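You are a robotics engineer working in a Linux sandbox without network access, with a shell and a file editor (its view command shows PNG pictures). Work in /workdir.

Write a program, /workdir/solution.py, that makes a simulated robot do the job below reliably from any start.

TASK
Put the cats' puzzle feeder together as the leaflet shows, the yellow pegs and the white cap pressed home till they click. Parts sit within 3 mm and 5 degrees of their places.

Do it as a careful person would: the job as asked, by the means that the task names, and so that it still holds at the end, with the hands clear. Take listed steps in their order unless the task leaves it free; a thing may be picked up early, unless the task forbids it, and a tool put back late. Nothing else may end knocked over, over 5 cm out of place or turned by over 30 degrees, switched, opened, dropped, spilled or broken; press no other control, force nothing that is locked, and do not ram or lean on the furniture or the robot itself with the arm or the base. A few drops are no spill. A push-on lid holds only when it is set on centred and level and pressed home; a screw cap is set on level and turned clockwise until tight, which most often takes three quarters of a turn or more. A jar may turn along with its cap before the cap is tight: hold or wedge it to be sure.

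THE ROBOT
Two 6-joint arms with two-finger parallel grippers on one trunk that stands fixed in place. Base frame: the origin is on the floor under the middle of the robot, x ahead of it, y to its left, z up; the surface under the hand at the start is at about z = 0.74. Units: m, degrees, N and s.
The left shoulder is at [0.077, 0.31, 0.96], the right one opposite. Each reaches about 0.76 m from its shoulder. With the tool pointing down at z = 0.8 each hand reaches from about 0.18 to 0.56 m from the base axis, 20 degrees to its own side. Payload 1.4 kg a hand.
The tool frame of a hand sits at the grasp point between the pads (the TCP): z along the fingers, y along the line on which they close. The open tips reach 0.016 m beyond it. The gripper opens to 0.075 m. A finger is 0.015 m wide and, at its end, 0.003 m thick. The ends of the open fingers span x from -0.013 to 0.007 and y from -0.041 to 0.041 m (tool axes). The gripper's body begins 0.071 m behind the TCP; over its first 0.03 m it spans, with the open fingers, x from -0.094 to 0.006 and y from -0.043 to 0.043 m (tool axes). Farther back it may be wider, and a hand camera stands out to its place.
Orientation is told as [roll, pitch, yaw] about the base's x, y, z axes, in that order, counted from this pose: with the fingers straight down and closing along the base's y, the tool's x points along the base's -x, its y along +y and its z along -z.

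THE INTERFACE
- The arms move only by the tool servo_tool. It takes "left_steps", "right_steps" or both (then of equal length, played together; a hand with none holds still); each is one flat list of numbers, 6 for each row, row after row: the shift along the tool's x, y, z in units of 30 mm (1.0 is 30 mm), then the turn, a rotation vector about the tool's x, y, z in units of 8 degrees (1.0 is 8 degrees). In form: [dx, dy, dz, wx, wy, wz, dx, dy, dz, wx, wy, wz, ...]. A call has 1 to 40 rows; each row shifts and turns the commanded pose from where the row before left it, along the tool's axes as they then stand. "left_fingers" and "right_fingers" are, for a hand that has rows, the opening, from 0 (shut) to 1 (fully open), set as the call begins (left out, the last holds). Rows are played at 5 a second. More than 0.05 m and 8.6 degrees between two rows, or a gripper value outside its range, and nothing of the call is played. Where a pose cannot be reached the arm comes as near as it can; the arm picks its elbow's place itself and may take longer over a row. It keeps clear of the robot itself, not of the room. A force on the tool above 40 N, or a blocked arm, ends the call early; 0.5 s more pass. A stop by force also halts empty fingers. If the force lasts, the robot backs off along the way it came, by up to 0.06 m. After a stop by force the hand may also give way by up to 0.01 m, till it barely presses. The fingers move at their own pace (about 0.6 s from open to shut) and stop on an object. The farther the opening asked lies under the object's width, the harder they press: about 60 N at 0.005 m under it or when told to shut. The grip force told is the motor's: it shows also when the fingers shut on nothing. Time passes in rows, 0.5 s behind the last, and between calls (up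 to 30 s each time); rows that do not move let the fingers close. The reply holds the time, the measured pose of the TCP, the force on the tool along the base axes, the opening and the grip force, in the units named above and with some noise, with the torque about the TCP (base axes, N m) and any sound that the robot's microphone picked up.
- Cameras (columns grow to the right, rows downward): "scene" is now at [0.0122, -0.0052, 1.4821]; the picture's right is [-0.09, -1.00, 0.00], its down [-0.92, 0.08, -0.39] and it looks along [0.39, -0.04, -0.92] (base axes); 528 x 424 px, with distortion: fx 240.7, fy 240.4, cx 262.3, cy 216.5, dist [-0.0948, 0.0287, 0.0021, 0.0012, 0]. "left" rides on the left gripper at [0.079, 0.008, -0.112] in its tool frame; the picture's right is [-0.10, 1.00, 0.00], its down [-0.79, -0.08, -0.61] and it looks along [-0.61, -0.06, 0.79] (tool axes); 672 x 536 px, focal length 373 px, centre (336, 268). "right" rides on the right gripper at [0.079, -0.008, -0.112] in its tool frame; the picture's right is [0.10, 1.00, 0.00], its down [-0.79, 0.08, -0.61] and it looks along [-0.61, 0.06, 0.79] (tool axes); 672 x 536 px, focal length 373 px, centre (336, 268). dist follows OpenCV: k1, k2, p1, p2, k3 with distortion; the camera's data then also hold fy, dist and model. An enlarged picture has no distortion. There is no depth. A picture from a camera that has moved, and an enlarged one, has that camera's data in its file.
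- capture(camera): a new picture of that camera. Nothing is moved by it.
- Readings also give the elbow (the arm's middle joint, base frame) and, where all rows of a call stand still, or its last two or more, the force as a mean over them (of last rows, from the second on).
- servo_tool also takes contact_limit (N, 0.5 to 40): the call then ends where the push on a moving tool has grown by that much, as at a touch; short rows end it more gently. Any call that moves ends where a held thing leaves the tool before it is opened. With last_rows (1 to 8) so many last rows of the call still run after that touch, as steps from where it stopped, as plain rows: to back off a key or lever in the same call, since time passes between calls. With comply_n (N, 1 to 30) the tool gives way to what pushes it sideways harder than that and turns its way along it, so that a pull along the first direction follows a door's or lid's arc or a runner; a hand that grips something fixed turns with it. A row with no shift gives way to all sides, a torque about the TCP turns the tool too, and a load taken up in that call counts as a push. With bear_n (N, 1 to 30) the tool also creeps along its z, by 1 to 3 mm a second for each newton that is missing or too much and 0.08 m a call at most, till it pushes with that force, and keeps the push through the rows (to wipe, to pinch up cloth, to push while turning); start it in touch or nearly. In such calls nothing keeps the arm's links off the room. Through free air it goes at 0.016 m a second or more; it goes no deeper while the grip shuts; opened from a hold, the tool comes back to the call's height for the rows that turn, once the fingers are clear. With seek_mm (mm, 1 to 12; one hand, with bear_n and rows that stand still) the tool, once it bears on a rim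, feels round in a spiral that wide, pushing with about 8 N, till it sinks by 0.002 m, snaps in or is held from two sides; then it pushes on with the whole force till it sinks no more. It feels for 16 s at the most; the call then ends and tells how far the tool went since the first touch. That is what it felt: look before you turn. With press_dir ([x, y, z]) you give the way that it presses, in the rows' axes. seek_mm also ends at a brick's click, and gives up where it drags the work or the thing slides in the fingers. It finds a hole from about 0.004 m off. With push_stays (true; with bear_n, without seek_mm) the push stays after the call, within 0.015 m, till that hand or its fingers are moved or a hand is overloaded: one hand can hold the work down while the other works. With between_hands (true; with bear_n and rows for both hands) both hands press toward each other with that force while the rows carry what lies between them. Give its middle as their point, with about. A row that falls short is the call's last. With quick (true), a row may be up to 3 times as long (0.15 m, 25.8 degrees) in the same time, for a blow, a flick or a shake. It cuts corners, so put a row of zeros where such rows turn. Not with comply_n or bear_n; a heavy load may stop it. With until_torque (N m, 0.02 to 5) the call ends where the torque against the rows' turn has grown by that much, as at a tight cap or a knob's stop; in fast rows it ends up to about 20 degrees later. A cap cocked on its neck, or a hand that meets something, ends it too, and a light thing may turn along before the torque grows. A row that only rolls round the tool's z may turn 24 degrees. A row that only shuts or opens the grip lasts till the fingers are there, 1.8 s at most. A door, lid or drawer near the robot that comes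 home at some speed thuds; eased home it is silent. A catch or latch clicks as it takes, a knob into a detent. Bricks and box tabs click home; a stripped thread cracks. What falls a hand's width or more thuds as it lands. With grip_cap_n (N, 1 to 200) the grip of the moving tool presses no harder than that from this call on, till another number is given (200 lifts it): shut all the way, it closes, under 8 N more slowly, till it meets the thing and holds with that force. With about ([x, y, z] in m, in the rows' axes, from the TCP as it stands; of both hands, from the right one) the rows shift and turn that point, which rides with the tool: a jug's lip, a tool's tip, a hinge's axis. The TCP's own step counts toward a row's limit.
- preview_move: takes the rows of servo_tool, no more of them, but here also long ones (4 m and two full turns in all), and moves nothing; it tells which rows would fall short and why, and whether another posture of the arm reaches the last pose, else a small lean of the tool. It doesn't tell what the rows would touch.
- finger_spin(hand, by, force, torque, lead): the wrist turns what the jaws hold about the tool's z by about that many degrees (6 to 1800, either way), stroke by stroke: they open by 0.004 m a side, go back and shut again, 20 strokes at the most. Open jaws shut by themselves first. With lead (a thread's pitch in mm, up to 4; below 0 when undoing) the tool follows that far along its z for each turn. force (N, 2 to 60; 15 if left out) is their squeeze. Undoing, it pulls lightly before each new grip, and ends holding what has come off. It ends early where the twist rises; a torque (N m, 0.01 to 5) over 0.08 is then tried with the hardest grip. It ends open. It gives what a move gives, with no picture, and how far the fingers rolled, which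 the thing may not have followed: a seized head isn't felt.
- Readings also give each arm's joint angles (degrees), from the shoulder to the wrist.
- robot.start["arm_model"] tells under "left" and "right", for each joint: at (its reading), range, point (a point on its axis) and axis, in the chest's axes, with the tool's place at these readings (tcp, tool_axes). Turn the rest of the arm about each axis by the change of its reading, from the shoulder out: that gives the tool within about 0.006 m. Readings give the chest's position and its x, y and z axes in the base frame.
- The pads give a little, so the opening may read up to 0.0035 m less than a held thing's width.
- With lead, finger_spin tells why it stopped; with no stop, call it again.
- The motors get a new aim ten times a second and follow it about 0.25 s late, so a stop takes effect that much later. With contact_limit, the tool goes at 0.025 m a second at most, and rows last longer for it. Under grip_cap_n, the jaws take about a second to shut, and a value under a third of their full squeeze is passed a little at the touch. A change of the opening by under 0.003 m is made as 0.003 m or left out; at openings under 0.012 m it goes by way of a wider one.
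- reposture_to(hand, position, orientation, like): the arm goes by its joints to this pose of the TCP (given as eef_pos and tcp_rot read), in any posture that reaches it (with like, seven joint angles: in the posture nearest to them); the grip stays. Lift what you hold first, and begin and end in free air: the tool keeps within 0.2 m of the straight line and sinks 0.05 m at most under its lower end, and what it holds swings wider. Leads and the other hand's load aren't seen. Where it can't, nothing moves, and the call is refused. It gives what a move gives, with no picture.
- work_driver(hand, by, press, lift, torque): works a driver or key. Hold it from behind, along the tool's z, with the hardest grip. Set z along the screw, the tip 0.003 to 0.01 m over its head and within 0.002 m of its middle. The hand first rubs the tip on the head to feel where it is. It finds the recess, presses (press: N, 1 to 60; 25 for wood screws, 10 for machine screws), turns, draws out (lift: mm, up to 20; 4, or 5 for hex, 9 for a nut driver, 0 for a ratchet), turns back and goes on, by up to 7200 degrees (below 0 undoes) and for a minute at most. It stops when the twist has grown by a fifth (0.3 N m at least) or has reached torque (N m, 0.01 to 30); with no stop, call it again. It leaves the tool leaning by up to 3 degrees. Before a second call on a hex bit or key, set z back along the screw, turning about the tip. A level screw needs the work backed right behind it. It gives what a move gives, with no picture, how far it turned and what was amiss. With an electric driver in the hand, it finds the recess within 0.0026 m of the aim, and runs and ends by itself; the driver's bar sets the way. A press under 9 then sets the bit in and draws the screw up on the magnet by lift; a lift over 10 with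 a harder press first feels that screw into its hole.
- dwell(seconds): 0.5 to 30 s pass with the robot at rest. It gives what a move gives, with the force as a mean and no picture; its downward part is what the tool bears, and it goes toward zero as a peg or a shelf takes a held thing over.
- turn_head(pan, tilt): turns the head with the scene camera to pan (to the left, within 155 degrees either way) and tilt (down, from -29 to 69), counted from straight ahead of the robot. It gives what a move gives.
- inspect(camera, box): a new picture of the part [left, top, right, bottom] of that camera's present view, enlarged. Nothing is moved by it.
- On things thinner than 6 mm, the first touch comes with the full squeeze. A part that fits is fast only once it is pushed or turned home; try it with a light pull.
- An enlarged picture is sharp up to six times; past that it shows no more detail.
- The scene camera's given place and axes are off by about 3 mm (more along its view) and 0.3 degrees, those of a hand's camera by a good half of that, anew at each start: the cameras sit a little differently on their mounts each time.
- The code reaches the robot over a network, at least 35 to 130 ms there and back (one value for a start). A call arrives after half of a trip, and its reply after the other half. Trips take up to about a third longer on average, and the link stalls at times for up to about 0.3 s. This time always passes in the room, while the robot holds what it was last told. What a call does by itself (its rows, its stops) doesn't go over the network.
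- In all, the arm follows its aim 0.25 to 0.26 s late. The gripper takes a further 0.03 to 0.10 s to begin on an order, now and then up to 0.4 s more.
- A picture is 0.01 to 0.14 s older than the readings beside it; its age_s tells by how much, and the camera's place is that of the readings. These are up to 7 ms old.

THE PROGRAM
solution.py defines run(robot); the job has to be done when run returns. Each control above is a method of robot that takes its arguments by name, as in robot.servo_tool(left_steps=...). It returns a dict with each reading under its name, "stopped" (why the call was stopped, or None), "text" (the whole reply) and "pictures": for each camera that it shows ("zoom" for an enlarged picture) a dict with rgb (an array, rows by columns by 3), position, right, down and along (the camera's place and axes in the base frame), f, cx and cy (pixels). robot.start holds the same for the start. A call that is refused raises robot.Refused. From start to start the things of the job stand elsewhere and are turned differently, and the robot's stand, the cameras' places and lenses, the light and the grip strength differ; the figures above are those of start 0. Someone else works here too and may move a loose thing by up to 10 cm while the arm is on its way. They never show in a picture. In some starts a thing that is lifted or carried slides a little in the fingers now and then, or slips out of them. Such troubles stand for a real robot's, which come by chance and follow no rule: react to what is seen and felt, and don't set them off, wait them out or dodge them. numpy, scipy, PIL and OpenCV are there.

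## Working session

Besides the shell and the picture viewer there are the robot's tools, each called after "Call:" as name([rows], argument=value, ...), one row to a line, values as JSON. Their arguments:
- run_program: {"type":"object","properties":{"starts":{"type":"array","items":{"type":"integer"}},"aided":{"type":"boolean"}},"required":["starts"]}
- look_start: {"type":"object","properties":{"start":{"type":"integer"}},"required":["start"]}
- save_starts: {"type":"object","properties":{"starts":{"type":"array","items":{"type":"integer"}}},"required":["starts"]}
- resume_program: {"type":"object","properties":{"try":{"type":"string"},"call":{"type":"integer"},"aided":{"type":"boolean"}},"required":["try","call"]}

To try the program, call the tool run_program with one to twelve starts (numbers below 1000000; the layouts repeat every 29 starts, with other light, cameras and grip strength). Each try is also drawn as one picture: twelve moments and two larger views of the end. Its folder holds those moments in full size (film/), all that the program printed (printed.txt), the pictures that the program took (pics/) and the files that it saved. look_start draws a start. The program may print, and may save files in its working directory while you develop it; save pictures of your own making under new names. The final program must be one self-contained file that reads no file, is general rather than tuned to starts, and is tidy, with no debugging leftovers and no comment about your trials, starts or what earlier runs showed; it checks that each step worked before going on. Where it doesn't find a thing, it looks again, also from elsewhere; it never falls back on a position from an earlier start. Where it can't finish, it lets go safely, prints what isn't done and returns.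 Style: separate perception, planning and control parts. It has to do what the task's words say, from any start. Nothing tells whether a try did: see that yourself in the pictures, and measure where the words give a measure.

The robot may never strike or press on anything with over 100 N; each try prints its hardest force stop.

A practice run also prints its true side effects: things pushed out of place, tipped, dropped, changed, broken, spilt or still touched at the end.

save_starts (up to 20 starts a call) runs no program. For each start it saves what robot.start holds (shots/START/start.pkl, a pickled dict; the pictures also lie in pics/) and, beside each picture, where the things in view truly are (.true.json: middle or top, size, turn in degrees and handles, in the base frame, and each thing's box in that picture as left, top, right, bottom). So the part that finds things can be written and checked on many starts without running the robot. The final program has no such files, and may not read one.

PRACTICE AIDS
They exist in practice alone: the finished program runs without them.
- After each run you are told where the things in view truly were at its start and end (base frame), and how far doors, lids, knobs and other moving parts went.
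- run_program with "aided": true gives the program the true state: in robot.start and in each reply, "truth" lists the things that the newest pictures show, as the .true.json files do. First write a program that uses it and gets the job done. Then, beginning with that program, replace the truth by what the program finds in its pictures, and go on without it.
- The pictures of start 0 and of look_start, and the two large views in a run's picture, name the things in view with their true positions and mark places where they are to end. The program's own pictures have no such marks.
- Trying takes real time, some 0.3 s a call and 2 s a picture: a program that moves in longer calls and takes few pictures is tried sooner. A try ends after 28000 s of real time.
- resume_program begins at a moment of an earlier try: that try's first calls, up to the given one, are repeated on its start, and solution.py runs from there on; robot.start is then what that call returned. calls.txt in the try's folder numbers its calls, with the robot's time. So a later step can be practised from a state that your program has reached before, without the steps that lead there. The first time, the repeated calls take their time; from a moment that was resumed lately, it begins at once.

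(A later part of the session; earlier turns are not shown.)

```bash
cd /workdir && cat src/e_finding.py
```

```text
# ======================================================================================================================
# Perception: finding the board, the trays and the parts
# ======================================================================================================================

WORK_LOW, WORK_HIGH = np.array([0.16, -0.72]), np.array([0.86, 0.72])  # the part of the table that is searched
SHELVES = 0.78  # nothing beyond this x is within reach
CELL = 0.004  # the grain of the plan view


def plan_points(cells):
    return WORK_LOW + np.asarray(cells)[..., ::-1] * CELL


def plan_cells(points):
    return (np.asarray(points)[..., 1::-1] - WORK_LOW[::-1]) / CELL


def plan_view(view, z):
    """The picture redrawn from straight above for things at the level z; rows run along x, columns along y."""
    x, y = np.meshgrid(*(np.arange(low, high, CELL) for low, high in zip(WORK_LOW, WORK_HIGH)), indexing="ij")
    pixels = view.project(np.stack([x, y, np.full_like(x, z)], -1))
    return view.colours(pixels) * view.inside(pixels)[..., None]


def largest_patch(mask):
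    """The corners of the convex hull round the largest patch of a plan view's mask, on the table."""
    count, labels, stats, _ = cv2.connectedComponentsWithStats(
        cv2.morphologyEx(np.uint8(mask), cv2.MORPH_OPEN, np.ones((3, 3))))
    if count < 2:
        return np.zeros((0, 3)), 0
    patch = 1 + np.argmax(stats[1:, cv2.CC_STAT_AREA])
    corners = plan_points(cv2.convexHull(cv2.findNonZero(np.uint8(labels == patch)))[:, 0])
    return np.c_[corners, np.full(len(corners), TABLE)], stats[patch, cv2.CC_STAT_AREA] * CELL ** 2


def find_table(view):
    hue, saturation, value = hsv(plan_view(view, TABLE))
    return largest_patch((np.abs(hue - 43) < 7) & (np.abs(saturation - 0.25) < 0.12) & (value > 0.3))[0]


def find_walls(view):
    """The shelves at the back and the upright leaflet, as convex pieces."""
    _, saturation, value = hsv(plan_view(view, TABLE))
    paper = np.uint8((saturation < 0.17) & (value > 0.5))
    paper[:int((0.62 - WORK_LOW[0]) / CELL)] = 0
    foot, area = largest_patch(cv2.morphologyEx(paper, cv2.MORPH_CLOSE, np.ones((3, 3))))
    shelves = box_corners((SHELVES, -1, TABLE), (1.2, 1, TABLE + 0.13))
    return [shelves, np.vstack([foot, foot + 0.3 * Z])] if area > 0.003 else [shelves]


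def find_rectangle(evidence, half):
    """The level pose on the table at which a rectangle of that half size best covers the evidence, and its score."""
    size = int(np.linalg.norm(half) / CELL) + 5
    x, y = np.meshgrid(*[np.arange(-size, size + 1) * CELL] * 2, indexing="ij")
    best = (-np.inf, None)
    for yaw in range(0, 180, 3):
        c, s = np.cos(np.radians(yaw)), np.sin(np.radians(yaw))
        beyond = np.maximum(np.abs(c * x + s * y) - half[0], np.abs(c * y - s * x) - half[1])
        kernel = np.float32(ramp(beyond, CELL / 2, -CELL / 2) * 2 - (beyond < 3 * CELL))
        fit = cv2.filter2D(np.float32(evidence), -1, kernel / (4 * half[0] * half[1] / CELL ** 2),
                           borderType=cv2.BORDER_CONSTANT)
        _, cover, _, cell = cv2.minMaxLoc(fit)
        if cover > best[0]:
            best = (cover, pose(rot(Z, yaw), (*plan_points(cell), TABLE)))
    return best[1], best[0]


def rectangle_rim(view, frame, half, z, spacing=0.006):
    """Points on a level rectangle of a frame, with the outward normals in the picture."""
    points, outward = [], []
    for axis, sign in itertools.product((0, 1), (1, -1)):
        along = np.arange(-half[1 - axis] + spacing, half[1 - axis] - spacing / 2, spacing)
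        side = np.full((len(along), 3), z)
        side[:, axis], side[:, 1 - axis] = sign * half[axis], along
        points.append(side)
        outward.append(np.tile(sign * frame[:3, axis], (len(along), 1)))
    points, outward = apply(frame, np.vstack(points)), np.vstack(outward)
    return points, curve_normals(view, points, np.cross(frame[:3, 2], outward), outward)


def is_free(middle, seated):
    """Whether no part sits at that place of the board."""
    return all(np.linalg.norm(seat.position[:2] - middle) > 0.025 for seat in seated)


def board_circles(view, board, seated, spacing=2.5):
    """Points on the rims of the board's empty holes, with the outward normals in the picture."""
    openings = ([(middle, WELL_RADIUS) for middle in WELLS] + [(middle, PEG_HOLE_RADIUS) for middle in PEG_HOLES]
                + [(middle, TUNNEL_HOLE_RADIUS) for middle in TUNNEL_HOLES])
    circles = [circle(view, board, (*middle, BOARD_TOP), radius, spacing)
               for middle, radius in openings if is_free(middle, seated)]
    return np.vstack([np.zeros((0, 3))] + [c[0] for c in circles]), np.vstack([np.zeros((0, 2))] + [c[1] for c in circles])


def board_edges(view, board, seated, reach, hidden):
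    """The board's holes and rim and the outlines of the parts seated on it, measured in a picture."""
    found, hidden = [], hidden.copy()
    parts = sorted((seat.within(board) for seat in seated), key=lambda p: np.linalg.norm(p.position - view.eye))
    for part in parts:
        if view.local(part.position)[2] > 0.05 and view.inside(view.project(part.position), -40):
            if part.kind not in (SPINNER, CAP):  # the spinner may have turned
                found += [replace(e, trust=0.15) for e in part_edges(view, part, reach, hidden)]
            hidden |= view.cover(part.pieces(), 3)
    if not any(part.kind is SPINNER for part in parts):
        hidden |= view.cover([apply(board, AXLE_PIECE)], 3)
    middle = view.on_level(view.centre, TABLE)
    nearest = apply(board, np.clip(apply(inverse(board), middle), (*-BOARD_HALF, 0), (*BOARD_HALF, 0)))
    reach = reach * view.f / max(np.linalg.norm(nearest - view.eye), 0.15)
    rim = find_edges(view, *rectangle_rim(view, board, BOARD_HALF, BOARD_TOP), reach, hidden, board_rim_strength)
    holes = find_edges(view, *board_circles(view, board, seated), reach, hidden, hollow_strength)
    return found + [holes, replace(rim, trust=0.5)]


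def fit_board(view, guess, seated, hidden, spread, reaches=(0.008, 0.005, 0.003, 0.002, 0.0015)):
    """Fits the board near a guess. Returns its pose and the share of the edges that were found."""
    board, _, edges = refine(guess, lambda b, reach: board_edges(view, b, seated, reach, hidden), spread, reaches)
    found, looked = agreement(edges, 0.001)
    return board, found / (looked + 20)


def find_board(view, seated, hidden):
    """The board's pose, or None."""
    hue, saturation, value = hsv(plan_view(view, TABLE + BOARD_TOP))
    wood = hue_near(hue, 39, 7) * ramp(saturation, 0.38, 0.48) * ramp(value, 0.15, 0.25)
    wood = np.maximum(wood, 0.6 * ramp(saturation, 0.38, 0.48))  # or parts on it
    guess, cover = find_rectangle(wood, BOARD_HALF)
    spread = spread_of((0.01, 0.01, 1e-5), (1e-3, 1e-3, 5))
    board, share = max((fit_board(view, guess @ pose(rot(Z, yaw)), seated, hidden, spread) for yaw in (0, 180)),
                       key=lambda fit: fit[1])
    return board if cover > 0.3 and share > 0.5 else None


def level_camera(view, board):
    """The correction of a camera's pose (in its own frame) that puts the empty board level and on the table."""
    seen, _ = fit_board(view, board, [], view.cover([]), spread_of(0.004, (0.35, 0.35, 2)), (0.003, 0.002, 0.0015))
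    levelled = pose(turn_onto(seen[:3, 2], Z) @ seen[:3, :3], (*seen[:2, 3], TABLE))
    return inverse(view.camera) @ levelled @ inverse(seen) @ view.camera


def find_trays(view):
    """The convex pieces of the trays."""
    hue, saturation, value = hsv(plan_view(view, TABLE + 0.006))
    dark = (value < 0.45) & (value > 0.08) & ((saturation < 0.14) | ((np.abs(hue - 205) < 50) & (saturation < 0.4)))
    evidence = np.float32(dark) + cv2.morphologyEx(np.float32(dark), cv2.MORPH_CLOSE, np.ones((19, 19))) * ~dark * 0.7
    evidence[:int((0.25 - WORK_LOW[0]) / CELL)] = 0
    hue, saturation, _ = hsv(plan_view(view, TABLE + 0.02))
    rack = hue_near(hue, 30, 6) * ramp(saturation, 0.38, 0.46) * ramp(saturation, 0.72, 0.64)
    probes = np.array([(x, 0.051, 0) for x in np.linspace(-0.1, 0.1, 15)]
                      + [(0.08, y, 0) for y in np.linspace(-0.065, -0.005, 6)])
    pieces = []
    for _ in range(2):
        frame, cover = find_rectangle(evidence, (0.125, 0.0825))
        if cover < 0.45:
            break
        rim = cv2.convexHull(np.int32(plan_cells(apply(frame, block((-135, -95, 0), (135, 95, 0))))))
        cv2.fillConvexPoly(evidence, rim, 0)
        turned = [frame @ pose(rot(Z, yaw)) for yaw in (0, 180)]
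        wood = [map_coordinates(rack, plan_cells(apply(f, probes)).T[::-1], order=1).mean() for f in turned]
        model = SPINNER_TRAY if max(wood) > 0.25 else CUP_TRAY
        frame = fit_tray(view, turned[int(np.argmax(wood))], model)
        pieces += [apply(frame, piece) for piece in model]
    return pieces


def fit_tray(view, guess, model):
    def measure(frame, reach):
        points, normals = silhouette(view, [apply(frame, model[0])], 6)
        return [find_edges(view, points, normals, reach * view.scale(frame[:3, 3]), view.cover([]), hollow_strength)]
    return refine(guess, measure, spread_of((0.01, 0.01, 1e-5), (1e-3, 1e-3, 5)), (0.01, 0.006, 0.003, 0.002))[0]


def match(view, kind, poses, evidence, reach):
    """Slides each pose across the picture to where the part best covers the evidence (1 for, -1 against, 0 hidden).

    Returns (gain, pose) pairs, best first; the gain is in pixels.
    """
    middle = np.mean([p[:3, 3] for p in poses], 0)
    scale = view.scale(middle)
    shrink = min(1.0, 28 / (kind.radius * scale))
    spread = max(np.linalg.norm(p[:3, 3] - middle) for p in poses)
    half, slide = int((kind.radius + spread) * 1.35 * scale * shrink) + 3, int(reach * scale * shrink) + 1
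    centre = view.project(middle)
    size = 2 * (half + slide) + 1
    to_patch = np.c_[np.eye(2) * shrink, half + slide - centre * shrink]
    patch = cv2.warpAffine(np.float32(evidence), to_patch, (size, size), flags=cv2.INTER_LINEAR)
    results = []
    for candidate in poses:
        shape = np.zeros((2 * half + 1, 2 * half + 1), np.uint8)
        for piece in kind.pieces:
            corners = (view.project(apply(candidate, piece)) - centre) * shrink + half
            cv2.fillConvexPoly(shape, cv2.convexHull(np.int32(corners * 16)), 1, shift=4)
        margin = cv2.dilate(shape, np.ones((5, 5), np.uint8)) - shape
        fit = (cv2.matchTemplate(patch, np.float32(shape), cv2.TM_CCORR)
               - 0.5 * cv2.matchTemplate(np.maximum(patch, 0), np.float32(margin), cv2.TM_CCORR))
        _, gain, _, cell = cv2.minMaxLoc(fit)
        offset = view.camera[:3, :2] @ ((np.array(cell) - slide) / shrink / scale)
        results.append((gain / shrink ** 2, shifted(candidate, offset)))
    return sorted(results, key=lambda r: -r[0])


def varied(kind, ranked):
    """The best matches that differ from each other; a cap's outline tells too little to leave any out."""
    chosen, apart = [], 40 if kind is CAP else 16
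    for gain, candidate in ranked:
        if kind is not CAP and (len(chosen) == 6 or gain < ranked[0][0] - 0.25 * abs(ranked[0][0])):
            break
        if all(turn_apart(kind, candidate, c) > apart or gap(candidate, c)[0] > 0.01 for c in chosen):
            chosen.append(candidate)
    return chosen


def colour_evidence(kind, like, hidden):
    return (2 * like - 1 if kind is not CAP else 1.3 * like - 0.3) * ~hidden


def coverage(view, part, like, hidden):
    """The share of a part's unhidden pixels that have its colour."""
    mask = view.cover(part.pieces()) & ~hidden
    return float(like[mask].mean()) if mask.any() else 0.0


def cap_shading(view, cap):
    """How well the light and shade on a cap fit its pose: what faces up is bright, and its bore is dark."""
    side, spokes = lathe(*[(9, z) for z in range(-7, 7, 3)], count=16), np.tile(ring(1, 0, 16), (5, 1))
    faces = lathe((1, 9), (4, 9), (6, 9), (6.7, -9), (1, -9), (2.5, -9), count=16)
    points = apply(cap, np.vstack([side, faces]))
    normals = np.vstack([spokes, np.outer(np.sign(faces[:, 2]), Z)]) @ cap[:3, :3].T
    expected = (0.7 + 0.3 * normals[:, 2]) * np.where(np.arange(len(points)) < len(points) - 32, 1, 0.45)
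    facing = np.maximum(np.sum(normals * unit(view.eye - points), 1) - 0.1, 0)
    (a, shared), (_, b) = np.cov(expected, view.colours(view.project(points))[:, 2], aweights=facing)
    return shared / np.sqrt((a + 0.001) * (b + 0.001))


def rating(view, part, edges, like, hidden, tolerance):
    """How well a part explains the picture, from 0 to 1."""
    found, looked = agreement(edges, tolerance)
    colour = coverage(view, part, like, hidden)
    if part.kind is CAP:
        colour = min(colour / 0.5, 1) * cap_shading(view, part.pose)
    return 0.6 * found / (looked + 4) + 0.4 * colour


def height_of(points, supports):
    """The height of the table, or of the box on it, under each point."""
    heights = np.full(len(points), TABLE)
    for box in supports:
        sides = np.array([box[4] - box[0], box[2] - box[0]])[:, :2]
        within = np.linalg.norm(sides, axis=1) / 2 - np.abs((points - box.mean(0))[:, :2] @ unit(sides).T)
        heights = np.where(within.min(1) > 0.0025, np.maximum(heights, box[:, 2].max()), heights)
    return heights


def rest(view, part, like, supports):
    """Slides a part along the line of sight till what is seen of it stands on something."""
    points, sight = part.skin(), unit(part.position - view.eye)
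    borne = view.lookup(like > 0.3, view.project(points)) | (part.kind is CAP)
    if part.kind in (PEG, TUNNEL) and part.tilt < 15:
        borne &= part.kind.skin[:, 2] > -0.0172  # its pins may stand in holes

    def sunk(step):
        moved = points + step * sight
        return np.mean(moved[:, 2] < np.where(borne, height_of(moved, supports), TABLE) - 0.001) > 0.01
    return shifted(part.pose, (next(filter(sunk, np.arange(-0.05, 0.04, 0.0005)), 0.0) - 0.0015) * sight)


def fit_loose(view, kind, guess, like, hidden, supports):
    """Fits a part that lies about."""
    def measure(candidate, reach):
        return part_edges(view, Part(kind, candidate), reach, hidden)
    sight = unit(guess[:3, 3] - view.eye)
    spread = spread_of(0.005, 8)
    spread[:3, :3] -= np.outer(sight, sight) * (0.005 ** 2 - 0.001 ** 2)
    current = refine(guess, measure, spread, (0.004, 0.003, 0.002) if kind is not CAP else (0.002, 0.002))[0]
    current, _, edges = refine(rest(view, Part(kind, current), like, supports), measure, spread, (0.002, 0.0015, 0.001))
    return Part(kind, current, rating(view, Part(kind, current), edges, like, hidden, 0.0012))


def stands_out(view, colours):
    """How much each pixel is paler or brighter than its surroundings, from 0 to 1: glare on the table isn't."""
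    size = 2 * int(0.03 * view.scale(view.on_level(view.centre, TABLE))) + 1
    _, saturation, value = colours
    usual = [cv2.medianBlur(np.uint8(np.clip(c, 0, 1) * 255), min(size, 151)) / 255 for c in (saturation, value)]
    return np.maximum(ramp(usual[0] - saturation, 0.03, 0.07), ramp(value - usual[1], 0.12, 0.2))


def find_parts(view, kinds, ignored, supports):
    """The loose parts of these kinds that a picture shows outside the ignored pixels."""
    colours = hsv(view.rgb)
    likes = {kind: likeness(kind, colours) * ~ignored for kind in KINDS}
    patches = {kind: cv2.erode(np.uint8(likes[kind] > 0.6), np.ones((3, 3))) > 0 for kind in KINDS if kind is not CAP}
    parts = []
    for kind in kinds:
        others = ignored | np.any([patch for other, patch in patches.items() if other is not kind], 0)
        if kind is CAP:  # gleams on the other parts are white, too
            others |= view.cover([piece for part in parts for piece in part.pieces()], 2)
            likes[kind] *= stands_out(view, colours)
        parts += find_kind(view, kind, likes[kind] * ~others, others, supports)
    return parts


def find_kind(view, kind, like, others, supports):
    """Explains the patches of a kind's colour by parts, the largest patch first."""
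    parts, unexplained = [], cv2.morphologyEx(np.uint8(like > 0.5), cv2.MORPH_OPEN, np.ones((3, 3)))
    for _ in range(12):
        count, labels, stats, middles = cv2.connectedComponentsWithStats(unexplained)
        if count < 2:
            break
        patch = 1 + np.argmax(stats[1:, cv2.CC_STAT_AREA])
        spot = view.on_level(middles[patch], TABLE + 0.015)
        if stats[patch, cv2.CC_STAT_AREA] < (0.5 if kind is CAP else 0.25) * kind.area * view.scale(spot) ** 2:
            break
        reach = np.clip(stats[patch, 2:4].max() / view.scale(spot) / 2 - 0.3 * kind.radius, 0.012, 0.08)
        near, window = view.crop(spot, 1.4 * kind.radius + reach + 0.01)
        ranked = match(near, kind, [pose(turned, spot) for turned in likely_turns(kind)],
                       colour_evidence(kind, like[window], others[window]), reach)
        part = max((fit_loose(near, kind, guess, like[window], others[window], supports) for guess in varied(kind, ranked)),
                   key=lambda p: p.score - 0.0004 * p.tilt * (kind is not PEG))
        covered = near.cover(part.pieces(), 2)
        if VERBOSE: print('  cand', kind.name, (part.position * 1000).round(), round(part.tilt), round(part.score, 2), round(unexplained[window][covered].sum() / kind.area / view.scale(spot) ** 2, 2))  #dbg
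        if part.score > 0.5 and unexplained[window][covered].sum() > 0.3 * kind.area * view.scale(spot) ** 2:
            parts.append(part)
            like[window][covered] = unexplained[window][covered] = 0
            others[window] |= near.cover(part.pieces())
        else:
            unexplained[labels == patch] = 0
    return parts


@dataclass
class Scene:
    """What stands where."""
    board: np.ndarray
    seated: list  # of SEATS
    loose: list
    trays: list
    walls: list
    table: np.ndarray

    def supports(self):
        return self.trays + [apply(self.board, BOARD_PIECE)]

    def feeder(self):
        """The convex pieces of what stands on the board."""
        return [apply(self.board, AXLE_PIECE)] + [p for seat in self.seated for p in seat.within(self.board).pieces()]

    def irrelevant(self, view):
        """The pixels in which no loose part is looked for."""
        ground = view.ground()
        beyond = (ground[..., 0] > SHELVES + 0.02) | (np.abs(ground[..., 1]) > WORK_HIGH[1])
        margin = 0.002 * view.scale(self.board[:3, 3])
        above_table = np.vstack([self.table, self.table + 0.04 * Z])
        return beyond | ~view.cover([above_table]) | view.cover(self.feeder() + self.walls[1:], margin)


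def still_seated(view, board, seated):
    """Those of the seated parts that the picture doesn't show to be gone."""
    colours, present, nearer = hsv(view.rgb), [], view.cover([])
    for seat in sorted(seated, key=lambda s: np.linalg.norm(s.within(board).position - view.eye)):
        part = seat.within(board)
        shown = view.cover(part.pieces()) & ~nearer
        capped = any(np.allclose(other.position[:2], seat.position[:2]) for other in present)
        if capped or seat.kind.clicks or likeness(seat.kind, colours[:, shown]).sum() >= 0.35 * shown.sum():
            present.append(seat)
            nearer |= shown
    return [seat for seat in seated if seat in present]


def survey(view, seated):
    """The scene in an overview of the table, or None if the board isn't found."""
    board = find_board(view, seated, view.cover([]))
    if board is None:
        return None
    scene = Scene(board, still_seated(view, board, seated), [], find_trays(view), find_walls(view), find_table(view))
    found = find_parts(view, KINDS, scene.irrelevant(view), scene.supports())
    for kind in KINDS:
        count = sum(seat.kind is kind and seat not in scene.seated for seat in SEATS)
        scene.loose += sorted((part for part in found if part.kind is kind), key=lambda p: -p.score)[:count]
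    return scene
```

```bash
cd /workdir && cat src/f_hands.py && cat dev/build.py dev/u1.py
```

```text
# ======================================================================================================================
# Perception: what the hands' cameras tell
# ======================================================================================================================

def about(origin, other):
    """The matrix that turns a twist about one origin into the same motion as a twist about another."""
    return np.block([[np.eye(3), np.cross(other - origin, np.eye(3))], [np.zeros((3, 3)), np.eye(3)]])


class ArmModel:
    """Learns by how much a tool's true pose differs from what the motors tell (a Kalman filter).

    The unknowns are offsets of the joints, the tool and the arm's base, the joints' sag and play under the links'
    weight, and a remainder that holds only near the place where it was measured.
    """
    LASTING = np.r_[[0.04] * 6, [0.003] * 3, [0.02] * 3, [0.004] * 3, [0.02] * 3, 0.003, 0.003, 0.01, 0.01, [0.01] * 3]
    LOCAL = np.r_[[0.0015] * 3, [0.005] * 3]
    LOCAL_REACH = 0.15
    MASSES = np.array([1.4, 1.0, 0.45, 0.4, 0.6])

    def __init__(self, side):
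        self.side = side
        self.state = np.zeros(len(self.LASTING) + 6)
        self.covariance = np.diag(np.r_[self.LASTING, self.LOCAL] ** 2)
        self.measured_at = np.eye(4)

    def design(self, read):
        """The tool's twist for each unknown."""
        points, axes, _ = arm_frames(solve_arm(read, self.side)[0], self.side)
        joints = np.swapaxes(np.concatenate([np.cross(axes, read[..., None, :3, 3] - points), axes], -1), -1, -2)
        middles = np.stack([points[..., 1:3, :].mean(-2), points[..., 2:4, :].mean(-2), points[..., 3, :],
                            points[..., 4, :], apply(read, (-0.04, 0, -0.11))], -2)
        moments = np.triu(np.tile(self.MASSES, (5, 1))) @ middles - np.cumsum(self.MASSES[::-1])[::-1, None] * points[..., 1:, :]
        torques = np.sum(np.cross(moments, -9.8 * Z) * axes[..., 1:, :], -1)[..., None, :]
        tool, plain = np.zeros(joints.shape), np.broadcast_to(np.eye(6), joints.shape)
        tool[..., :3, :3] = tool[..., 3:, 3:] = read[..., :3, :3]
        return np.concatenate([joints, tool, plain, joints[..., 1:5] * torques[..., :4],
                               joints[..., 3:] * np.tanh(torques[..., 2:] / 0.05), plain], -1)

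    def fading(self, read):
        """The share of each unknown that holds at a pose: the remainder fades with the way from where it was measured."""
        distance, angle = gap(read, self.measured_at)
        kept = np.exp(-((distance + 0.002 * angle) / self.LOCAL_REACH) ** 2 / 2)
        return np.where(np.arange(len(self.state)) < len(self.LASTING), 1.0, kept[..., None])

    def belief(self, read):
        """The state and its covariance at a pose."""
        fading = self.fading(read)
        fresh = np.diag(np.r_[0 * self.LASTING, (1.08 - fading[-1] ** 2) * self.LOCAL ** 2])
        return fading * self.state, self.covariance * np.outer(fading, fading) + fresh

    def true(self, read):
        return nudged(read, (self.design(read) @ (self.fading(read) * self.state)[..., None])[..., 0])

    def read(self, true, rounds=3):
        """What the motors tell when the tool is at that pose."""
        read = true
        for _ in range(rounds):
            read = nudged(read, twist_between(self.true(read), true))
        return read

    def spread(self, read, origin):
        """The covariance of the tool's twist about an origin."""
        design = about(read[:3, 3], origin) @ self.design(read)
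        return design @ self.belief(read)[1] @ design.T

    def learn(self, read, expected, seen, spread, remaining):
        """Takes in that the hand's camera saw a thing elsewhere than expected.

        spread and remaining are the covariances of that difference before and after the fit.
        """
        state, covariance = self.belief(read)
        design, believed = self.design(read), self.true(read)
        implied = expected @ inverse(seen) @ believed
        change = about(read[:3, 3], expected[:3, 3])
        gain = covariance @ (change @ design).T @ np.linalg.inv(spread)
        self.state = state + gain @ change @ (twist_between(read, implied) - design @ state)
        self.covariance = covariance - gain @ (spread - remaining) @ gain.T
        self.measured_at = read


def find_fingers(view, width):
    """How far off their place a picture, given in the tool's frame, shows the fingertips; or None."""
    pieces = finger_pieces(1, width / 2, FINGER[1:4]) + finger_pieces(-1, width / 2, FINGER[1:4])

    def measure(hand, reach):
        points, normals = silhouette(view, [apply(hand, piece) for piece in pieces], 1.5)
        tips = points[:, 2] > hand[2, 3] - 0.029
        return [find_edges(view, points[tips], normals[tips], reach * view.scale(np.zeros(3)), view.cover([]),
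                           hollow_strength)]
    hand, _, edges = refine(np.eye(4), measure, spread_of(0.002, 0.01), (0.007, 0.005, 0.003, 0.002, 0.001))
    found, looked = agreement(edges, 0.0004)
    return hand[:3, 3] if found > 0.6 * looked else None


def hand_mask(view, tool, width):
    return view.cover([apply(tool, piece) for piece in hand_pieces(width)], 0.0007 * view.scale(tool[:3, 3]) + 1)


def slide_board(view, board, seated, hidden, reach):
    """Turns the board about the camera, by so many pixels at most, to where its edges best meet the picture's."""
    brightness = np.log(cv2.GaussianBlur(view.rgb.sum(2), (0, 0), 2) + 0.05)
    yellowness = np.log(cv2.GaussianBlur((view.rgb[..., 0] + 0.02) / (view.rgb[..., 2] + 0.02), (0, 0), 2))
    slopes = [[np.pad(g * ~hidden, 2 * reach) for g in np.gradient(image)] for image in (brightness, -yellowness)]
    shifts = np.arange(-reach, reach + 1, 2)

    def swung(rotvec):
        return view.camera @ pose(turn(rotvec)) @ inverse(view.camera)
    best = (-np.inf, board)
    for roll, nearer in itertools.product(np.radians(np.arange(-4, 5) * reach / 32), np.array([-1, 0, 1]) * reach / 8000):
        guess = shifted(swung(roll * Z) @ board, nearer * view.camera[:3, 2])
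        total = -0.0002 * np.float32(np.add.outer(shifts ** 2, shifts ** 2)) * (64 / reach) ** 2
        outlines = board_circles(view, guess, seated, 8), rectangle_rim(view, guess, BOARD_HALF, BOARD_TOP, 0.008)
        for (points, normals), (down, right) in zip(outlines, slopes):
            pixels = view.project(points)
            seen = view.inside(pixels, 1 - reach) & (view.local(points)[:, 2] > 0.03)
            for (x, y), (nx, ny) in zip(pixels[seen].astype(int) + reach, np.float32(normals[seen])):
                window = np.s_[y:y + 2 * reach + 1:2, x:x + 2 * reach + 1:2]
                total += np.clip(right[window] * nx + down[window] * ny, -0.05, 0.05)
        _, score, _, (x, y) = cv2.minMaxLoc(total)
        if score > best[0]:
            best = (score, swung(np.array([-shifts[y], shifts[x], 0]) / view.f) @ guess)
    return best[1]


def spot_board(view, board, seated, hidden, spread):
    """Fits the board in a hand's picture. Returns its pose, the covariance and the share of edges found."""
    def fit(start):
        seen, remaining, edges = refine(start, lambda b, reach: board_edges(view, b, seated, reach, hidden), spread,
                                        (0.005, 0.003, 0.002, 0.0012, 0.0008), board)
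        found, looked = agreement(edges)
        return seen, remaining, found / (looked + 10)
    fits = [fit(board)]
    if fits[0][2] < 0.75:
        unsure = np.sqrt(np.trace(spread[3:, 3:])) > 0.03
        fits.append(fit(slide_board(view, board, seated, hidden, 80 if unsure else 40)))
    return max(fits, key=lambda f: f[2])


def polish(view, part, hidden, spread, reaches, expected=None):
    """Fits a part near its pose; its score is the share of edges found."""
    seen, _, edges = refine(part.pose, lambda p, reach: part_edges(view, Part(part.kind, p), reach, hidden),
                            spread, reaches, expected)
    found, looked = agreement(edges)
    return Part(part.kind, seen, found / (looked + 4))


def spot_part(view, part, hidden):
    """Looks for a loose part round about where it is expected."""
    kind = part.kind
    near, window = view.crop(part.position, 1.5 * kind.radius + 0.03)
    like, hidden = likeness(kind, hsv(near.rgb)), hidden[window]
    guesses = [part.pose]
    if kind is PEG and part.tilt > 45:
        guesses.append(turned_about(part.pose, part.position, rot(Z, 180)))
    if kind is CAP:
        like *= stands_out(near, hsv(near.rgb))
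        guesses += [pose(turned, part.position) for turned in resting_turns(CAP)[:2] + resting_turns(CAP)[2::3]]
    fits = []
    for guess in guesses:
        start = match(near, kind, [guess], colour_evidence(kind, like, hidden), 0.022)[0][1]
        reaches = (0.006, 0.004, 0.003, 0.002, 0.001)[2 * (kind is CAP):]
        seen = polish(near, Part(kind, start), hidden, spread_of(0.005, 6), reaches, guess)
        seen.score = rating(near, seen, part_edges(near, seen, 0.001, hidden), like, hidden, 0.0007)
        fits.append(seen)
    return max(fits, key=lambda p: p.score + 0.04 * (p is fits[0]))


def spot_held(view, tool, held, hidden, slack):
    """Fits a part in the fingers, which may have slid or swung about the line on which they close.

    held and the result are given in the tool's frame; slack scales how far it may have moved.
    """
    frame = np.kron(np.eye(2), tool[:3, :3])
    spread = frame @ spread_of((0.002 * slack, 0.0005, 0.002 * slack), (1, 4 * slack, 1.5)) @ frame.T
    part = held.within(tool)
    seen = polish(view, part, hidden, spread, (0.004, 0.003, 0.002, 0.001, 0.0006)[2 * (slack < 1):])
    if seen.score < 0.7:
        swung = [turned_about(part.pose, apply(tool, 0.008 * Z), rot(tool[:3, 1], a)) for a in range(-40, 41, 10)]
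        evidence = colour_evidence(held.kind, likeness(held.kind, hsv(view.rgb)), hidden)
        for _, start in match(view, held.kind, swung, evidence, 0.015)[:4]:
            slid = shifted(start, -tool[:3, 1] * ((start - part.pose)[:3, 3] @ tool[:3, 1]))
            other = polish(view, Part(held.kind, slid), hidden, spread, (0.004, 0.003, 0.002, 0.001, 0.0006))
            if other.score > seen.score + 0.1:
                seen = other
    return seen.within(inverse(tool))


import sys,glob
final='--final' in sys.argv
extra=[a for a in sys.argv[1:] if not a.startswith('--')]
files=sorted(glob.glob('/workdir/src/*.py'))
txt=''.join(open(f).read() for f in files)
if final: txt=''.join(l for l in txt.splitlines(True) if not l.rstrip().endswith('#dbg')).rstrip()+'\n'
open('/workdir/dev/lib.py','w').write(txt)
if '--lib' not in sys.argv:
    open('/workdir/solution.py','w').write(txt+''.join('\n'+open(f).read() for f in extra))
from lib import *; from vis import *
NAMES={'treat cup':CUP,'cup lid':LID,'paw tunnel':TUNNEL,'puzzle peg':PEG,'paddle spinner':SPINNER,'axle cap':CAP}
def read_pose(r,h):
    a=r[h+'_tcp_rot']; return pose(rot(Z,a[2])@rot(Y,a[1])@rot(X,a[0])@DOWN,r[h+'_eef_pos'])
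def overview(pic):
    v=View.of(pic,camera_pose(pic)); P=plan_view(v,TABLE)[25:140,50:-50].reshape(-1,3)
    return View.of(pic,camera_pose(pic),white_balance(P))
def overlay(v,groups):
    im=np.uint8(np.clip(v.rgb*255,0,255))
    for pcs in groups:
        for p in v.project(silhouette(v,pcs,3)[0]): cv2.circle(im,tuple(int(round(x)) for x in np.clip(p,-9,9999)),1,(255,0,0),-1)
    return im
def load(s): return pickle.load(open(f'/workdir/runs/006_start{s}/log.pkl','rb'))
def scene_of(s):
    L,tr=load(s); v=overview(stitch([l['pic'] for l in L if l['tag']=='tile']))
    B=find_board(v,[],v.cover([])); C=level_camera(v,B); v.camera=v.camera@C
    return v,survey(v,[]),tr,C
if __name__=='__main__':
  ims=[]; S={}
  for s in (1,2,3,4,7,10,13):
    t=time.time(); v,sc,tr,C=scene_of(s); B=sc.board; S[s]=sc
    T=[t for t in tr if t['name']=='puzzle board'][0]; off=B[:2,3]-T['centre'][:2]
    print(s,'board',np.round(off*1000,1),round(wrap(heading(B[:3,0])-T['yaw']),1),'C',np.round(twist_between(np.eye(4),C)*[1e3,1e3,1e3,57,57,57],1),len(sc.trays),len(sc.walls),len(sc.loose),round(time.time()-t,1))
    for p in sc.loose:
        t0=min([t for t in tr if NAMES.get(t['name']) is p.kind],key=lambda t:np.linalg.norm(p.position-t['centre']))
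        e=(p.position-t0['centre']-np.r_[off,0])*1000
        if np.abs(e).max()>5 or abs(p.tilt-t0["tilt"])>5 or p.score<.8 or p.kind is CAP: print('   ',p.kind.name,np.round(e,1),round(p.tilt),t0['tilt'],round(p.score,2))
    ims.append(overlay(v,[[p] for p in sc.supports()+sc.walls[1:]+[sc.table]]+[p.pieces() for p in sc.loose])[60:,200:1850])
  montage([ims[0],ims[5]],1)
  pickle.dump({s:(c.board,[(p.kind.name,p.pose) for p in c.loose],c.trays,c.walls,c.table) for s,c in S.items()},open('scenes.pkl','wb'))
def draw(view,edges,c,w,sc=2):
    u=view.project(c); o=u-w
    im=cv2.resize(cv2.getRectSubPix(np.uint8(np.clip(view.rgb*255,0,255)),(2*w+1,2*w+1),(float(u[0]),float(u[1]))),None,fx=sc,fy=sc,interpolation=cv2.INTER_CUBIC)
    for e in edges:
        for p,n,d,wt in zip(view.project(e.points),e.normals,e.offsets,e.weights):
            q=((p-o+.5)*sc-.5); cv2.circle(im,(int(round(q[0])),int(round(q[1]))),2,(0,255,0) if wt>.5 and abs(d)<1.3 else (255,0,0) if wt>.5 else (0,0,255),-1)
    return im
```

```bash
cd /workdir && cat dev/x0.py dev/x1b.py dev/x2.py dev/e3.py dev/vis.py; ls dev
```

```text
# experiment helpers
LOG=[]
NAMES={'treat cup':CUP,'cup lid':LID,'paw tunnel':TUNNEL,'puzzle peg':PEG,'paddle spinner':SPINNER,'axle cap':CAP}
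def read_pose(r,h):
    a=r[h+'_tcp_rot']; return pose(rot(Z,a[2])@rot(Y,a[1])@rot(X,a[0])@DOWN,r[h+'_eef_pos'])
def R1(x,n=1): return np.round(x,n).tolist()
class Arm:
    def __init__(s,robot,h): s.robot=robot; s.h=h; s.r=robot.start; s.model=ArmModel(h); s.gains=(1,1,1)
    @property
    def read(s): return read_pose(s.r,s.h)
    @property
    def T(s): return s.model.true(s.read)
    @property
    def width(s): return s.r[s.h+'_grip_width']
    @property
    def force(s): return np.array(s.r.get(s.h+'_mean force',s.r[s.h+'_force']))
    def say(s,tag):
        extra=[l for l in s.r['text'].split('\n') if not l.startswith(('left_','right_','chest','head','time')) and 'joints allow' not in l]
        print(tag,R1(s.T[:3,3]*1000),'F',R1(s.force),'w',s.width,'g',s.r[s.h+'_grip_force'],extra)
    def play(s,P,fingers=None,**kw):
        rows=[]
        for a,b in zip(P[:-1],P[1:]):
            D=inverse(a)@b; rows+=[float(v) for v in np.r_[D[:3,3]/.03,np.degrees(rotvec_of(D[:3,:3]))/8]]
        for i in range(0,len(rows),240):
            k={s.h+'_steps':rows[i:i+240]}
            if fingers is not None: k[s.h+'_fingers']=float(fingers/OPEN)
            s.r=s.robot.servo_tool(**k,**kw)
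            if s.r['stopped']: s.say('STOP'); break
    def still(s,n=1,fingers=None,**kw): s.play([np.eye(4)]*(n+1),fingers,**kw)
    def swing_q(s,q1,**kw):
        q0=solve_arm(s.read,s.h)[0]; n=1
        while True:
            P=[forward(q0+(q1-q0)*k/n,s.h) for k in range(n+1)]
            g=np.array([gap(a,b) for a,b in zip(P[:-1],P[1:])]).max(0)
            if g[0]<.035 and g[1]<8: break
            n+=1
        s.play(P,**kw)
    def swing(s,T,**kw): s.swing_q(solve_arm(s.model.read(T),s.h)[0],**kw)
    def go(s,T,step=.02,swing=7,**kw): s.play(blend(s.read,s.model.read(T),step,swing),**kw)
    def settle(s,T,tol=.0004,n=5):
        for i in range(n):
            d,a=gap(s.T,T)
            if d<tol and a<.4: break
            s.go(T)
        return i,round(gap(s.T,T)[0]*1000,2),round(gap(s.T,T)[1],2)
    def view(s,tag='',box=None):
        r=s.robot.inspect(camera=s.h,box=box) if box else s.robot.capture(camera=s.h)
        p=r['pictures']['zoom' if box else s.h]; s.truth=r.get('truth')
        LOG.append(dict(tag=tag,h=s.h,r={k:v for k,v in s.r.items() if k not in('pictures','truth')},pic=p,true=s.T,truth=s.truth,gains=s.gains))
        return View.of(p,s.T@inverse(s.read)@camera_pose(p),s.gains)
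    def zoom(s,v,point,radius,tag=''):
        u=v.project(point); h=max(radius*v.scale(point),45)
        return s.view(tag,[int(max(u[0]-h*1.25,0)),int(max(u[1]-h,0)),int(min(u[0]+h*1.25,672)),int(min(u[1]+h,536))])
    def fingers_mask(s,v): return v.cover([apply(s.T,p) for p in hand_pieces(s.width)],.02*v.f)
    def see_board(s,B,extra=(),slide=True):
        v=s.view('board'); hid=s.fingers_mask(v)|v.cover(list(extra),10)
        S=s.model.spread(s.read,B[:3,3])+spread_of(.0003,.05); old=s.T
        P,C,E=refine(slide_board(v,B,hid) if slide else B,lambda b,r:board_edges(v,b,r,hid|v.cover([apply(b,AXLE_PIECE)],3)),S,(.005,.003,.002,.0012,.0008),B)
        s.model.learn(s.read,B,P,S,C); print('  board',R1(twist_between(old,s.T)*[1e3,1e3,1e3,57,57,57]),R1(agreement(E),0))
        v.camera=s.T@inverse(old)@v.camera
        return v
    def see_part(s,part,shift=.006,angle=6,v=None,tag='part'):
        v=v or s.view(tag); hid=s.fingers_mask(v)
        P,C,E=refine(part.pose,lambda p,r:part_edges(v,Part(part.kind,p),r,hid),spread_of(shift,angle),[r for r in(.012,.008,.005) if r<2.1*shift]+[.003,.002,.001])
        z=s.zoom(v,P[:3,3],part.kind.radius*1.1,tag+'z'); hid=s.fingers_mask(z)
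        P,C,E=refine(P,lambda p,r:part_edges(z,Part(part.kind,p),r,hid),spread_of(shift,angle),(.002,.001,.0006),part.pose)
        LOG[-1]['fit']=(part.kind.name,P)
        print('  ',tag,part.kind.name,R1(twist_between(part.pose,P)*[1e3,1e3,1e3,57,57,57]),R1(agreement(E),0),R1(np.sqrt(np.diag(C))[:3]*1000,2))
        return Part(part.kind,P)
PARK={h:np.array([70*SIDE[h],0,95,75,0,0.]) for h in SIDE}
def tool(h,c,tilt,spin=0,yaw=None):
    head=heading(np.asarray(c)-shoulder(h))
    if yaw is not None: spin=wrap(yaw-head,180)
    return pose(rot(Z,head)@rot(Y,-tilt)@rot(Z,spin)@DOWN,c)
def reach(h,c,spin=0,yaw=None,least=0):
    for tilt in range(least,55,3):
        T=tool(h,c,tilt,spin,yaw)
        if solve_arm([T,shifted(T,[0,0,.06])],h)[1].min()>3: return T,tilt
    raise Exception('no reach')
def truth(robot,show=()):
    tr=robot.capture(camera='scene')['truth']
    B=[t for t in tr if t['name']=='puzzle board'][0]; B=pose(rot(Z,B['yaw']),[*B['centre'][:2],TABLE])
    for t in tr:
        if t['name'] in show and np.all(abs(apply(inverse(B),t['centre'])[:2])<.16): print('   T',t['name'],R1(apply(inverse(B),t['centre'])*1000),t['tilt'])
    return B,tr
def begin(robot,hands=SIDE):
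    A={h:Arm(robot,h) for h in SIDE}
    for h in SIDE: A[h].swing_q(PARK[h])
    robot.turn_head(pan=0,tilt=57)
    B,tr=truth(robot)
    for h in hands:
        a=A[h]
        a.swing(pose(rot(Z,20*SIDE[h])@rot(Y,-5)@DOWN,[.22,.27*SIDE[h],.93])); a.view('tips'); a.gains=white_balance(LOG[-1]['pic']['rgb'][:200,150:520])
        for spin in (-50,50,0):
            T,_=reach(h,B[:3,3]+[0,0,.13],spin); a.swing(T); a.see_board(B)
        a.swing_q(PARK[h])
    return A,B,tr
def up(T,d): return shifted(T,[0,0,d])
def run(robot):
    try: main(robot)
    except Exception: traceback.print_exc(file=sys.stdout)
    pickle.dump(LOG,open('log.pkl','wb'))
def descend(a,T,limit=6,step=.004,**kw):
    a.go(T,step=step,contact_limit=limit,**kw)
def pick(a,part,G,width,cap=None):
    """G: tool pose relative to part position (world orientation)"""
    pre=G@pose(position=[0,0,-.045]); a.swing(up(pre,.06),fingers=OPEN); a.go(pre); p=a.see_part(part)
    G=shifted(G,p.position-part.position)
    a.go(G@pose(position=[0,0,-.03]),fingers=width); print('  settle',a.settle(G@pose(position=[0,0,-.03]))); a.go(G,step=.008); print('  settle',a.settle(G))
    a.still(6,0.,**({'grip_cap_n':cap} if cap else {})); a.say('grip')
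    held=inverse(a.T)@p.pose
    a.go(up(a.T,.09)); a.say('lifted')
    return held
def place(a,kind,held,B,target,entry,seated,**kw):
    """target: part pose; entry: how far above the seat it starts to enter"""
    def tool_for(held,dz):
        P=a.T@held; best=None
        tgt=target
        if not kind.period:
            R=turn_onto(P[:3,2],Z)@P[:3,:3]
            c=[pose(rot(Z,y)@R,target[:3,3]) for y in range(-120,121,10)]
        else: c=[target@pose(rot(Z,y)) for y in range(0,360,kind.period)]
        Ts=[up(t@inverse(held),dz) for t in c]; q,m=solve_arm(Ts,a.h)
        return c[int(np.argmax(np.minimum(m,8)-.02*abs(q[:,5])))]
    tgt=tool_for(held,entry)
    a.swing(up(tgt@inverse(held),entry+.06)); a.go(up(tgt@inverse(held),entry+.012))
    for i in range(2):
        v=a.see_board(B,seated+Part(kind,a.T@held).pieces(),slide=i==0)
        held=inverse(a.T)@a.see_part(Part(kind,a.T@held),.002,3,v,'held').pose
        if not kind.period:
            P=a.T@held; tgt=pose(turn_onto(P[:3,2],Z)@P[:3,:3],target[:3,3])
        print('  settle',a.settle(up(tgt@inverse(held),entry+(.006 if i==0 else .003))))
    def state(tag):
        a.say(tag+' '+str(R1(((a.T@held)[:3,3]-target[:3,3])*1000)))
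    a.still(3); state('above')
    descend(a,up(tgt@inverse(held),-.012),**kw); state('down')
    return held,state
def creep(a,T,dz0,dz1,step=.003,log=None):
    """descend in small steps, correcting sideways"""
    out=[]
    for dz in np.arange(dz0,dz1-1e-6,-step):
        a.go(up(T,dz)); out.append(R1(twist_between(T,a.T)[:3]*1000))
    print('  creep',out)
def find_by_hand(a,kind,c,tag='find'):
    T,_=reach(a.h,np.array(c)+[0,0,.07]); a.swing(up(T,.03),fingers=OPEN); a.go(T); v=a.view(tag); hid=a.fingers_mask(v)
    like=likeness(kind,v.rgb)
    ranked=match(v,kind,[pose(t,c) for t in resting_turns(kind)],(2*like-1)*~hid,.012); best=None
    for g in varied(kind,ranked):
        P,C,E=refine(g,lambda p,r:part_edges(v,Part(kind,p),r,hid),spread_of(.006,10),(.005,.003,.002,.001)); n,m=agreement(E)
        if best is None or n/(m+10)>best[0]: best=(n/(m+10),P)
    return a.see_part(Part(kind,best[1]),.003,4,v)
def hand_points(width):
    return surface_points(hand_pieces(width)+[box_corners((.07,-.022,-.14),(.1,.022,-.105)),box_corners((-.09,-.04,-.17),(.0,.04,-.1))],.008)
def main(robot):
    A,B,tr=begin(robot); l,r=A['left'],A['right']; r.swing_q(PARK['right'])
    for it in range(3):
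        d=np.array([.36,0,TABLE])-B[:3,3]; print('board',R1(B[:3,3]*1000),round(heading(B[:3,0])))
        if np.linalg.norm(d)<.03: break
        hw=[(h,apply(B,(*w,0))) for w in WELLS for h in SIDE]; hw=[(h,w) for h,w in hw if np.linalg.norm((w-shoulder(h))[:2])<.6]
        h,w=max(hw,key=lambda p:abs(unit(p[1]-B[:3,3])@unit(d))+.3*(unit(p[1]-B[:3,3])@unit(d))); a=A[h]
        T,_=reach(h,w+[0,0,.030]); a.swing(up(T,.08),fingers=.01); a.see_board(B); a.go(T); a.settle(T,.001); a.say('in well')
        for k in np.linspace(0,1,6)[1:]: a.go(shifted(T,k*(d+unit(d)*.015)),step=.01); a.say('drag')
        a.go(shifted(a.T,-.012*unit(d))); a.go(up(a.T,.1)); a.swing_q(PARK[h]); B,tr=truth(robot)
    pegs=sorted([t for t in tr if t['name']=='puzzle peg'],key=lambda t:np.linalg.norm(t['centre']-shoulder('right')))
    from scipy.spatial import cKDTree
    for n,t in enumerate(pegs[:2]):
        p=find_by_hand(r,PEG,t['centre']); ax=p.pose[:3,2]
        G,tilt=reach('right',apply(p.pose,(0,0,-.008))+[0,0,.010],yaw=heading(ax))
        r.go(up(G,.03),fingers=.035); r.settle(up(G,.03),.001); creep(r,G,.012,0,.004); r.still(6,0.); r.say('grip'); held=inverse(r.T)@p.pose
        r.go(up(r.T,.1))
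        # handover search
        HG,HR=hand_points(.016),hand_points(.035); tree=cKDTree(HG); cands=[]
        for spin in range(0,360,30):
            take=pose(rot(Z,spin)@DOWN,[0,0,.027]); rel=held@take
            clear=tree.query(apply(rel,HR))[0].min()
            if clear<.006: continue
            Ts=np.array([tool('right',[x,-.02,.89],f,s)@pose(rot(X,k)) for x in(.3,.36) for f in range(0,91,15) for s in range(-105,106,15) for k in range(-60,61,15)])
            q1,m1=solve_arm(Ts,'right'); q2,m2=solve_arm(Ts@rel,'left'); m3=solve_arm(Ts@rel@pose(position=[0,0,-.05]),'left')[1]
            sc=np.minimum(np.minimum(m1,m2),m3)-200*np.maximum(0,np.maximum(Ts[:,2,2],(Ts@rel)[:,2,2])+.3); i=np.argmax(sc); cands.append((sc[i]+500*min(clear,.015),clear,spin,Ts[i],take,q1[i],q2[i]))
        sc,clear,spin,TG,take,q1,q2=max(cands,key=lambda c:c[0]); print('handover',round(sc),round(clear*1000),spin,R1(q1,0),R1(q2,0))
        r.swing(TG); r.say('present')
        p=r.see_part(Part(PEG,r.T@held),.002,4,tag='held')
        l.swing(p.pose@take@pose(position=[0,0,-.1]),fingers=.04); l.go(p.pose@take@pose(position=[0,0,-.035])); l.say('pre')
        p=l.see_part(p,.005,3,tag='offered'); robot.capture(camera='scene')
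        l.settle(p.pose@take@pose(position=[0,0,-.02]),.001); l.go(p.pose@take,step=.008); print(l.settle(p.pose@take,.001)); l.say('at')
        l.still(6,0.); l.say('took'); robot.capture(camera='scene'); held=inverse(l.T)@p.pose
        r.still(3,.04); r.go(r.T@pose(position=[0,0,-.06])); r.say('back'); r.swing_q(PARK['right'])
        tgt=pose(position=apply(B,(*PEG_HOLES[n],.039)))
        cs=[pose(rot(Z,y),tgt[:3,3]) for y in range(0,360,10)]; q,m=solve_arm([up(c@inverse(held),.05) for c in cs],'left'); tgt=cs[int(np.argmax(np.minimum(m,8)-.02*abs(q[:,5])))]
        l.swing(up(tgt@inverse(held),.09)); l.go(up(tgt@inverse(held),.026))
        for i in range(2):
            v=l.see_board(B,Part(PEG,l.T@held).pieces(),slide=i==0)
            held=inverse(l.T)@l.see_part(Part(PEG,l.T@held),.002,3,v,'held').pose
            P=l.T@held; tgt=pose(turn_onto(P[:3,2],Z)@P[:3,:3],tgt[:3,3])
            if i==0: l.settle(up(tgt@inverse(held),.026),.001)
        creep(l,tgt@inverse(held),.024,.012)
        def state(tag): l.say(tag+' '+str(R1(((l.T@held)[:3,3]-tgt[:3,3])*1000)))
        for f in (4,10,20,30):
            l.still(5,bear_n=f,press_dir=R1(-l.read[2,:3],4)); state('bear%d'%f)
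        l.still(4,.04); l.go(up(l.T,.08)); l.swing_q(PARK['left']); B,tr=truth(robot,['puzzle peg'])
LOG=[]
def read_pose(r,h):
    a=r[h+'_tcp_rot']; return pose(rot(Z,a[2])@rot(Y,a[1])@rot(X,a[0])@DOWN,r[h+'_eef_pos'])
class A0:
    def __init__(s,robot,h): s.robot=robot; s.h=h; s.r=robot.start
    @property
    def T(s): return read_pose(s.r,s.h)
    def play(s,P,fingers=None):
        rows=[]
        for a,b in zip(P[:-1],P[1:]):
            D=inverse(a)@b; rows+=[float(v) for v in np.r_[D[:3,3]/.03,np.degrees(rotvec_of(D[:3,:3]))/8]]
        for i in range(0,len(rows),240):
            k={s.h+'_steps':rows[i:i+240]}
            if fingers is not None: k[s.h+'_fingers']=fingers
            s.r=s.robot.servo_tool(**k)
    def swing(s,q1):
        q0=solve_arm(s.T,s.h)[0]; n=1
        while True:
            P=[forward(q0+(q1-q0)*k/n,s.h) for k in range(n+1)]
            g=np.array([gap(a,b) for a,b in zip(P[:-1],P[1:])]).max(0)
            if g[0]<.04 and g[1]<8: break
            n+=1
        s.play(P)
def snap(robot,a,tag,cam=None,box=None):
    cam=cam or a.h
    r=robot.inspect(camera=cam,box=box) if box else robot.capture(camera=cam)
    p=r['pictures']['zoom' if box else cam]
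    LOG.append(dict(tag=tag,h=a.h,r={k:v for k,v in a.r.items() if k not in('pictures','truth')},pic=p)); return p
def run(robot):
    A={h:A0(robot,h) for h in SIDE}
    park={h:np.array([70*SIDE[h],0,95,75,0,0.]) for h in SIDE}
    for h in SIDE: A[h].swing(park[h])
    robot.turn_head(pan=0,tilt=57)
    r=robot.capture(camera='scene'); sc=r['pictures']['scene']; tr=r['truth']
    LOG.append(dict(tag='wide',pic=sc))
    C=pose(np.stack([sc['right'],sc['down'],sc['along']],1),sc['position'])
    Q=apply(inverse(C),box_corners((.22,-.62,.74),(.78,.62,.80))); 
    u=cv2.projectPoints(Q,np.zeros(3),np.zeros(3),np.array([[sc['f'],0,sc['cx']],[0,sc['fy'],sc['cy']],[0,0,1]]),np.array(sc['dist']))[0][:,0]
    lo=np.maximum(u.min(0),0); hi=np.minimum(u.max(0),[528,424])
    xs=np.linspace(lo[0],hi[0],5); ys=np.linspace(lo[1],hi[1],3)
    for i in range(4):
        for j in range(2):
            snap(robot,A['left'],'tile','scene',[int(max(xs[i]-2,0)),int(max(ys[j]-2,0)),int(min(xs[i+1]+2,528)),int(min(ys[j+1]+2,424))])
    B=[t for t in tr if t['name']=='puzzle board'][0]
    for h in SIDE:
        a=A[h]
        todo=[(B,0),(B,70),(B,-70)]+[(t,0) for t in tr if 'board' not in t['name'] and (t['centre'][1]>0)==(h=='left')]+[(t,s) for t in tr if t['name']=='paw tunnel' and h=='right' for s in (80,-80)]
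        a.swing(solve_arm(pose(rot(Z,20*SIDE[h])@rot(Y,-5)@DOWN,[.22,.27*SIDE[h],.93]),h)[0]); snap(robot,a,'tips')
        for t,spin in todo:
            c=np.array(t['centre']); head=heading(c-shoulder(h))
            for tilt in range(0,55,5):
                R=rot(Z,head)@rot(Y,-tilt)@rot(Z,spin)@DOWN
                T=pose(R,c-R@[.02,0,.09 if t is B else .055]+[0,0,.025])
                q,m=solve_arm([T,shifted(T,[0,0,.04])],h)
                if m.min()>2: break
            else: continue
            a.swing(q[1]); a.swing(q[0]); snap(robot,a,t['name']); LOG[-1]['t']=t; a.swing(q[1])
        a.swing(park[h])
    pickle.dump((LOG,tr),open('log.pkl','wb'))
import numpy as np,cv2
def montage(ims,cols,name='m',scale=1.0,labels=None):
    ims=[cv2.resize(i,None,fx=scale,fy=scale,interpolation=cv2.INTER_AREA if scale<1 else cv2.INTER_CUBIC) for i in ims]
    H=max(i.shape[0] for i in ims); W=max(i.shape[1] for i in ims)
    rows=(len(ims)+cols-1)//cols
    M=np.zeros((rows*H,cols*W,3),np.uint8)
    for k,i in enumerate(ims):
        if i.ndim==2: i=np.dstack([i]*3)
        y,x=(k//cols)*H,(k%cols)*W
        M[y:y+i.shape[0],x:x+i.shape[1]]=i
        cv2.putText(M,str(labels[k] if labels else k),(x+3,y+16),0,0.5,(255,0,0),2)
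    cv2.imwrite(f'/workdir/v/{name}.png',M[...,::-1])
build.py
e1.py
e2.py
e3.py
err.pkl
fits.pkl
g1.py
g2.py
g3.py
g4.py
kin.py
lib.py
r1.py
s1.py
s2.py
scenes.pkl
shapefit.py
spP.pkl
t1.py
t10.py
t11.py
t2.py
t3.py
t4.py
t5.py
t6.py
t7.py
t8.py
t9.py
u1.py
u2.py
vis.py
x0.py
x1.py
x1b.py
x2.py
x2b.py
x3.py
x4.py
x5.py
x6.py
```

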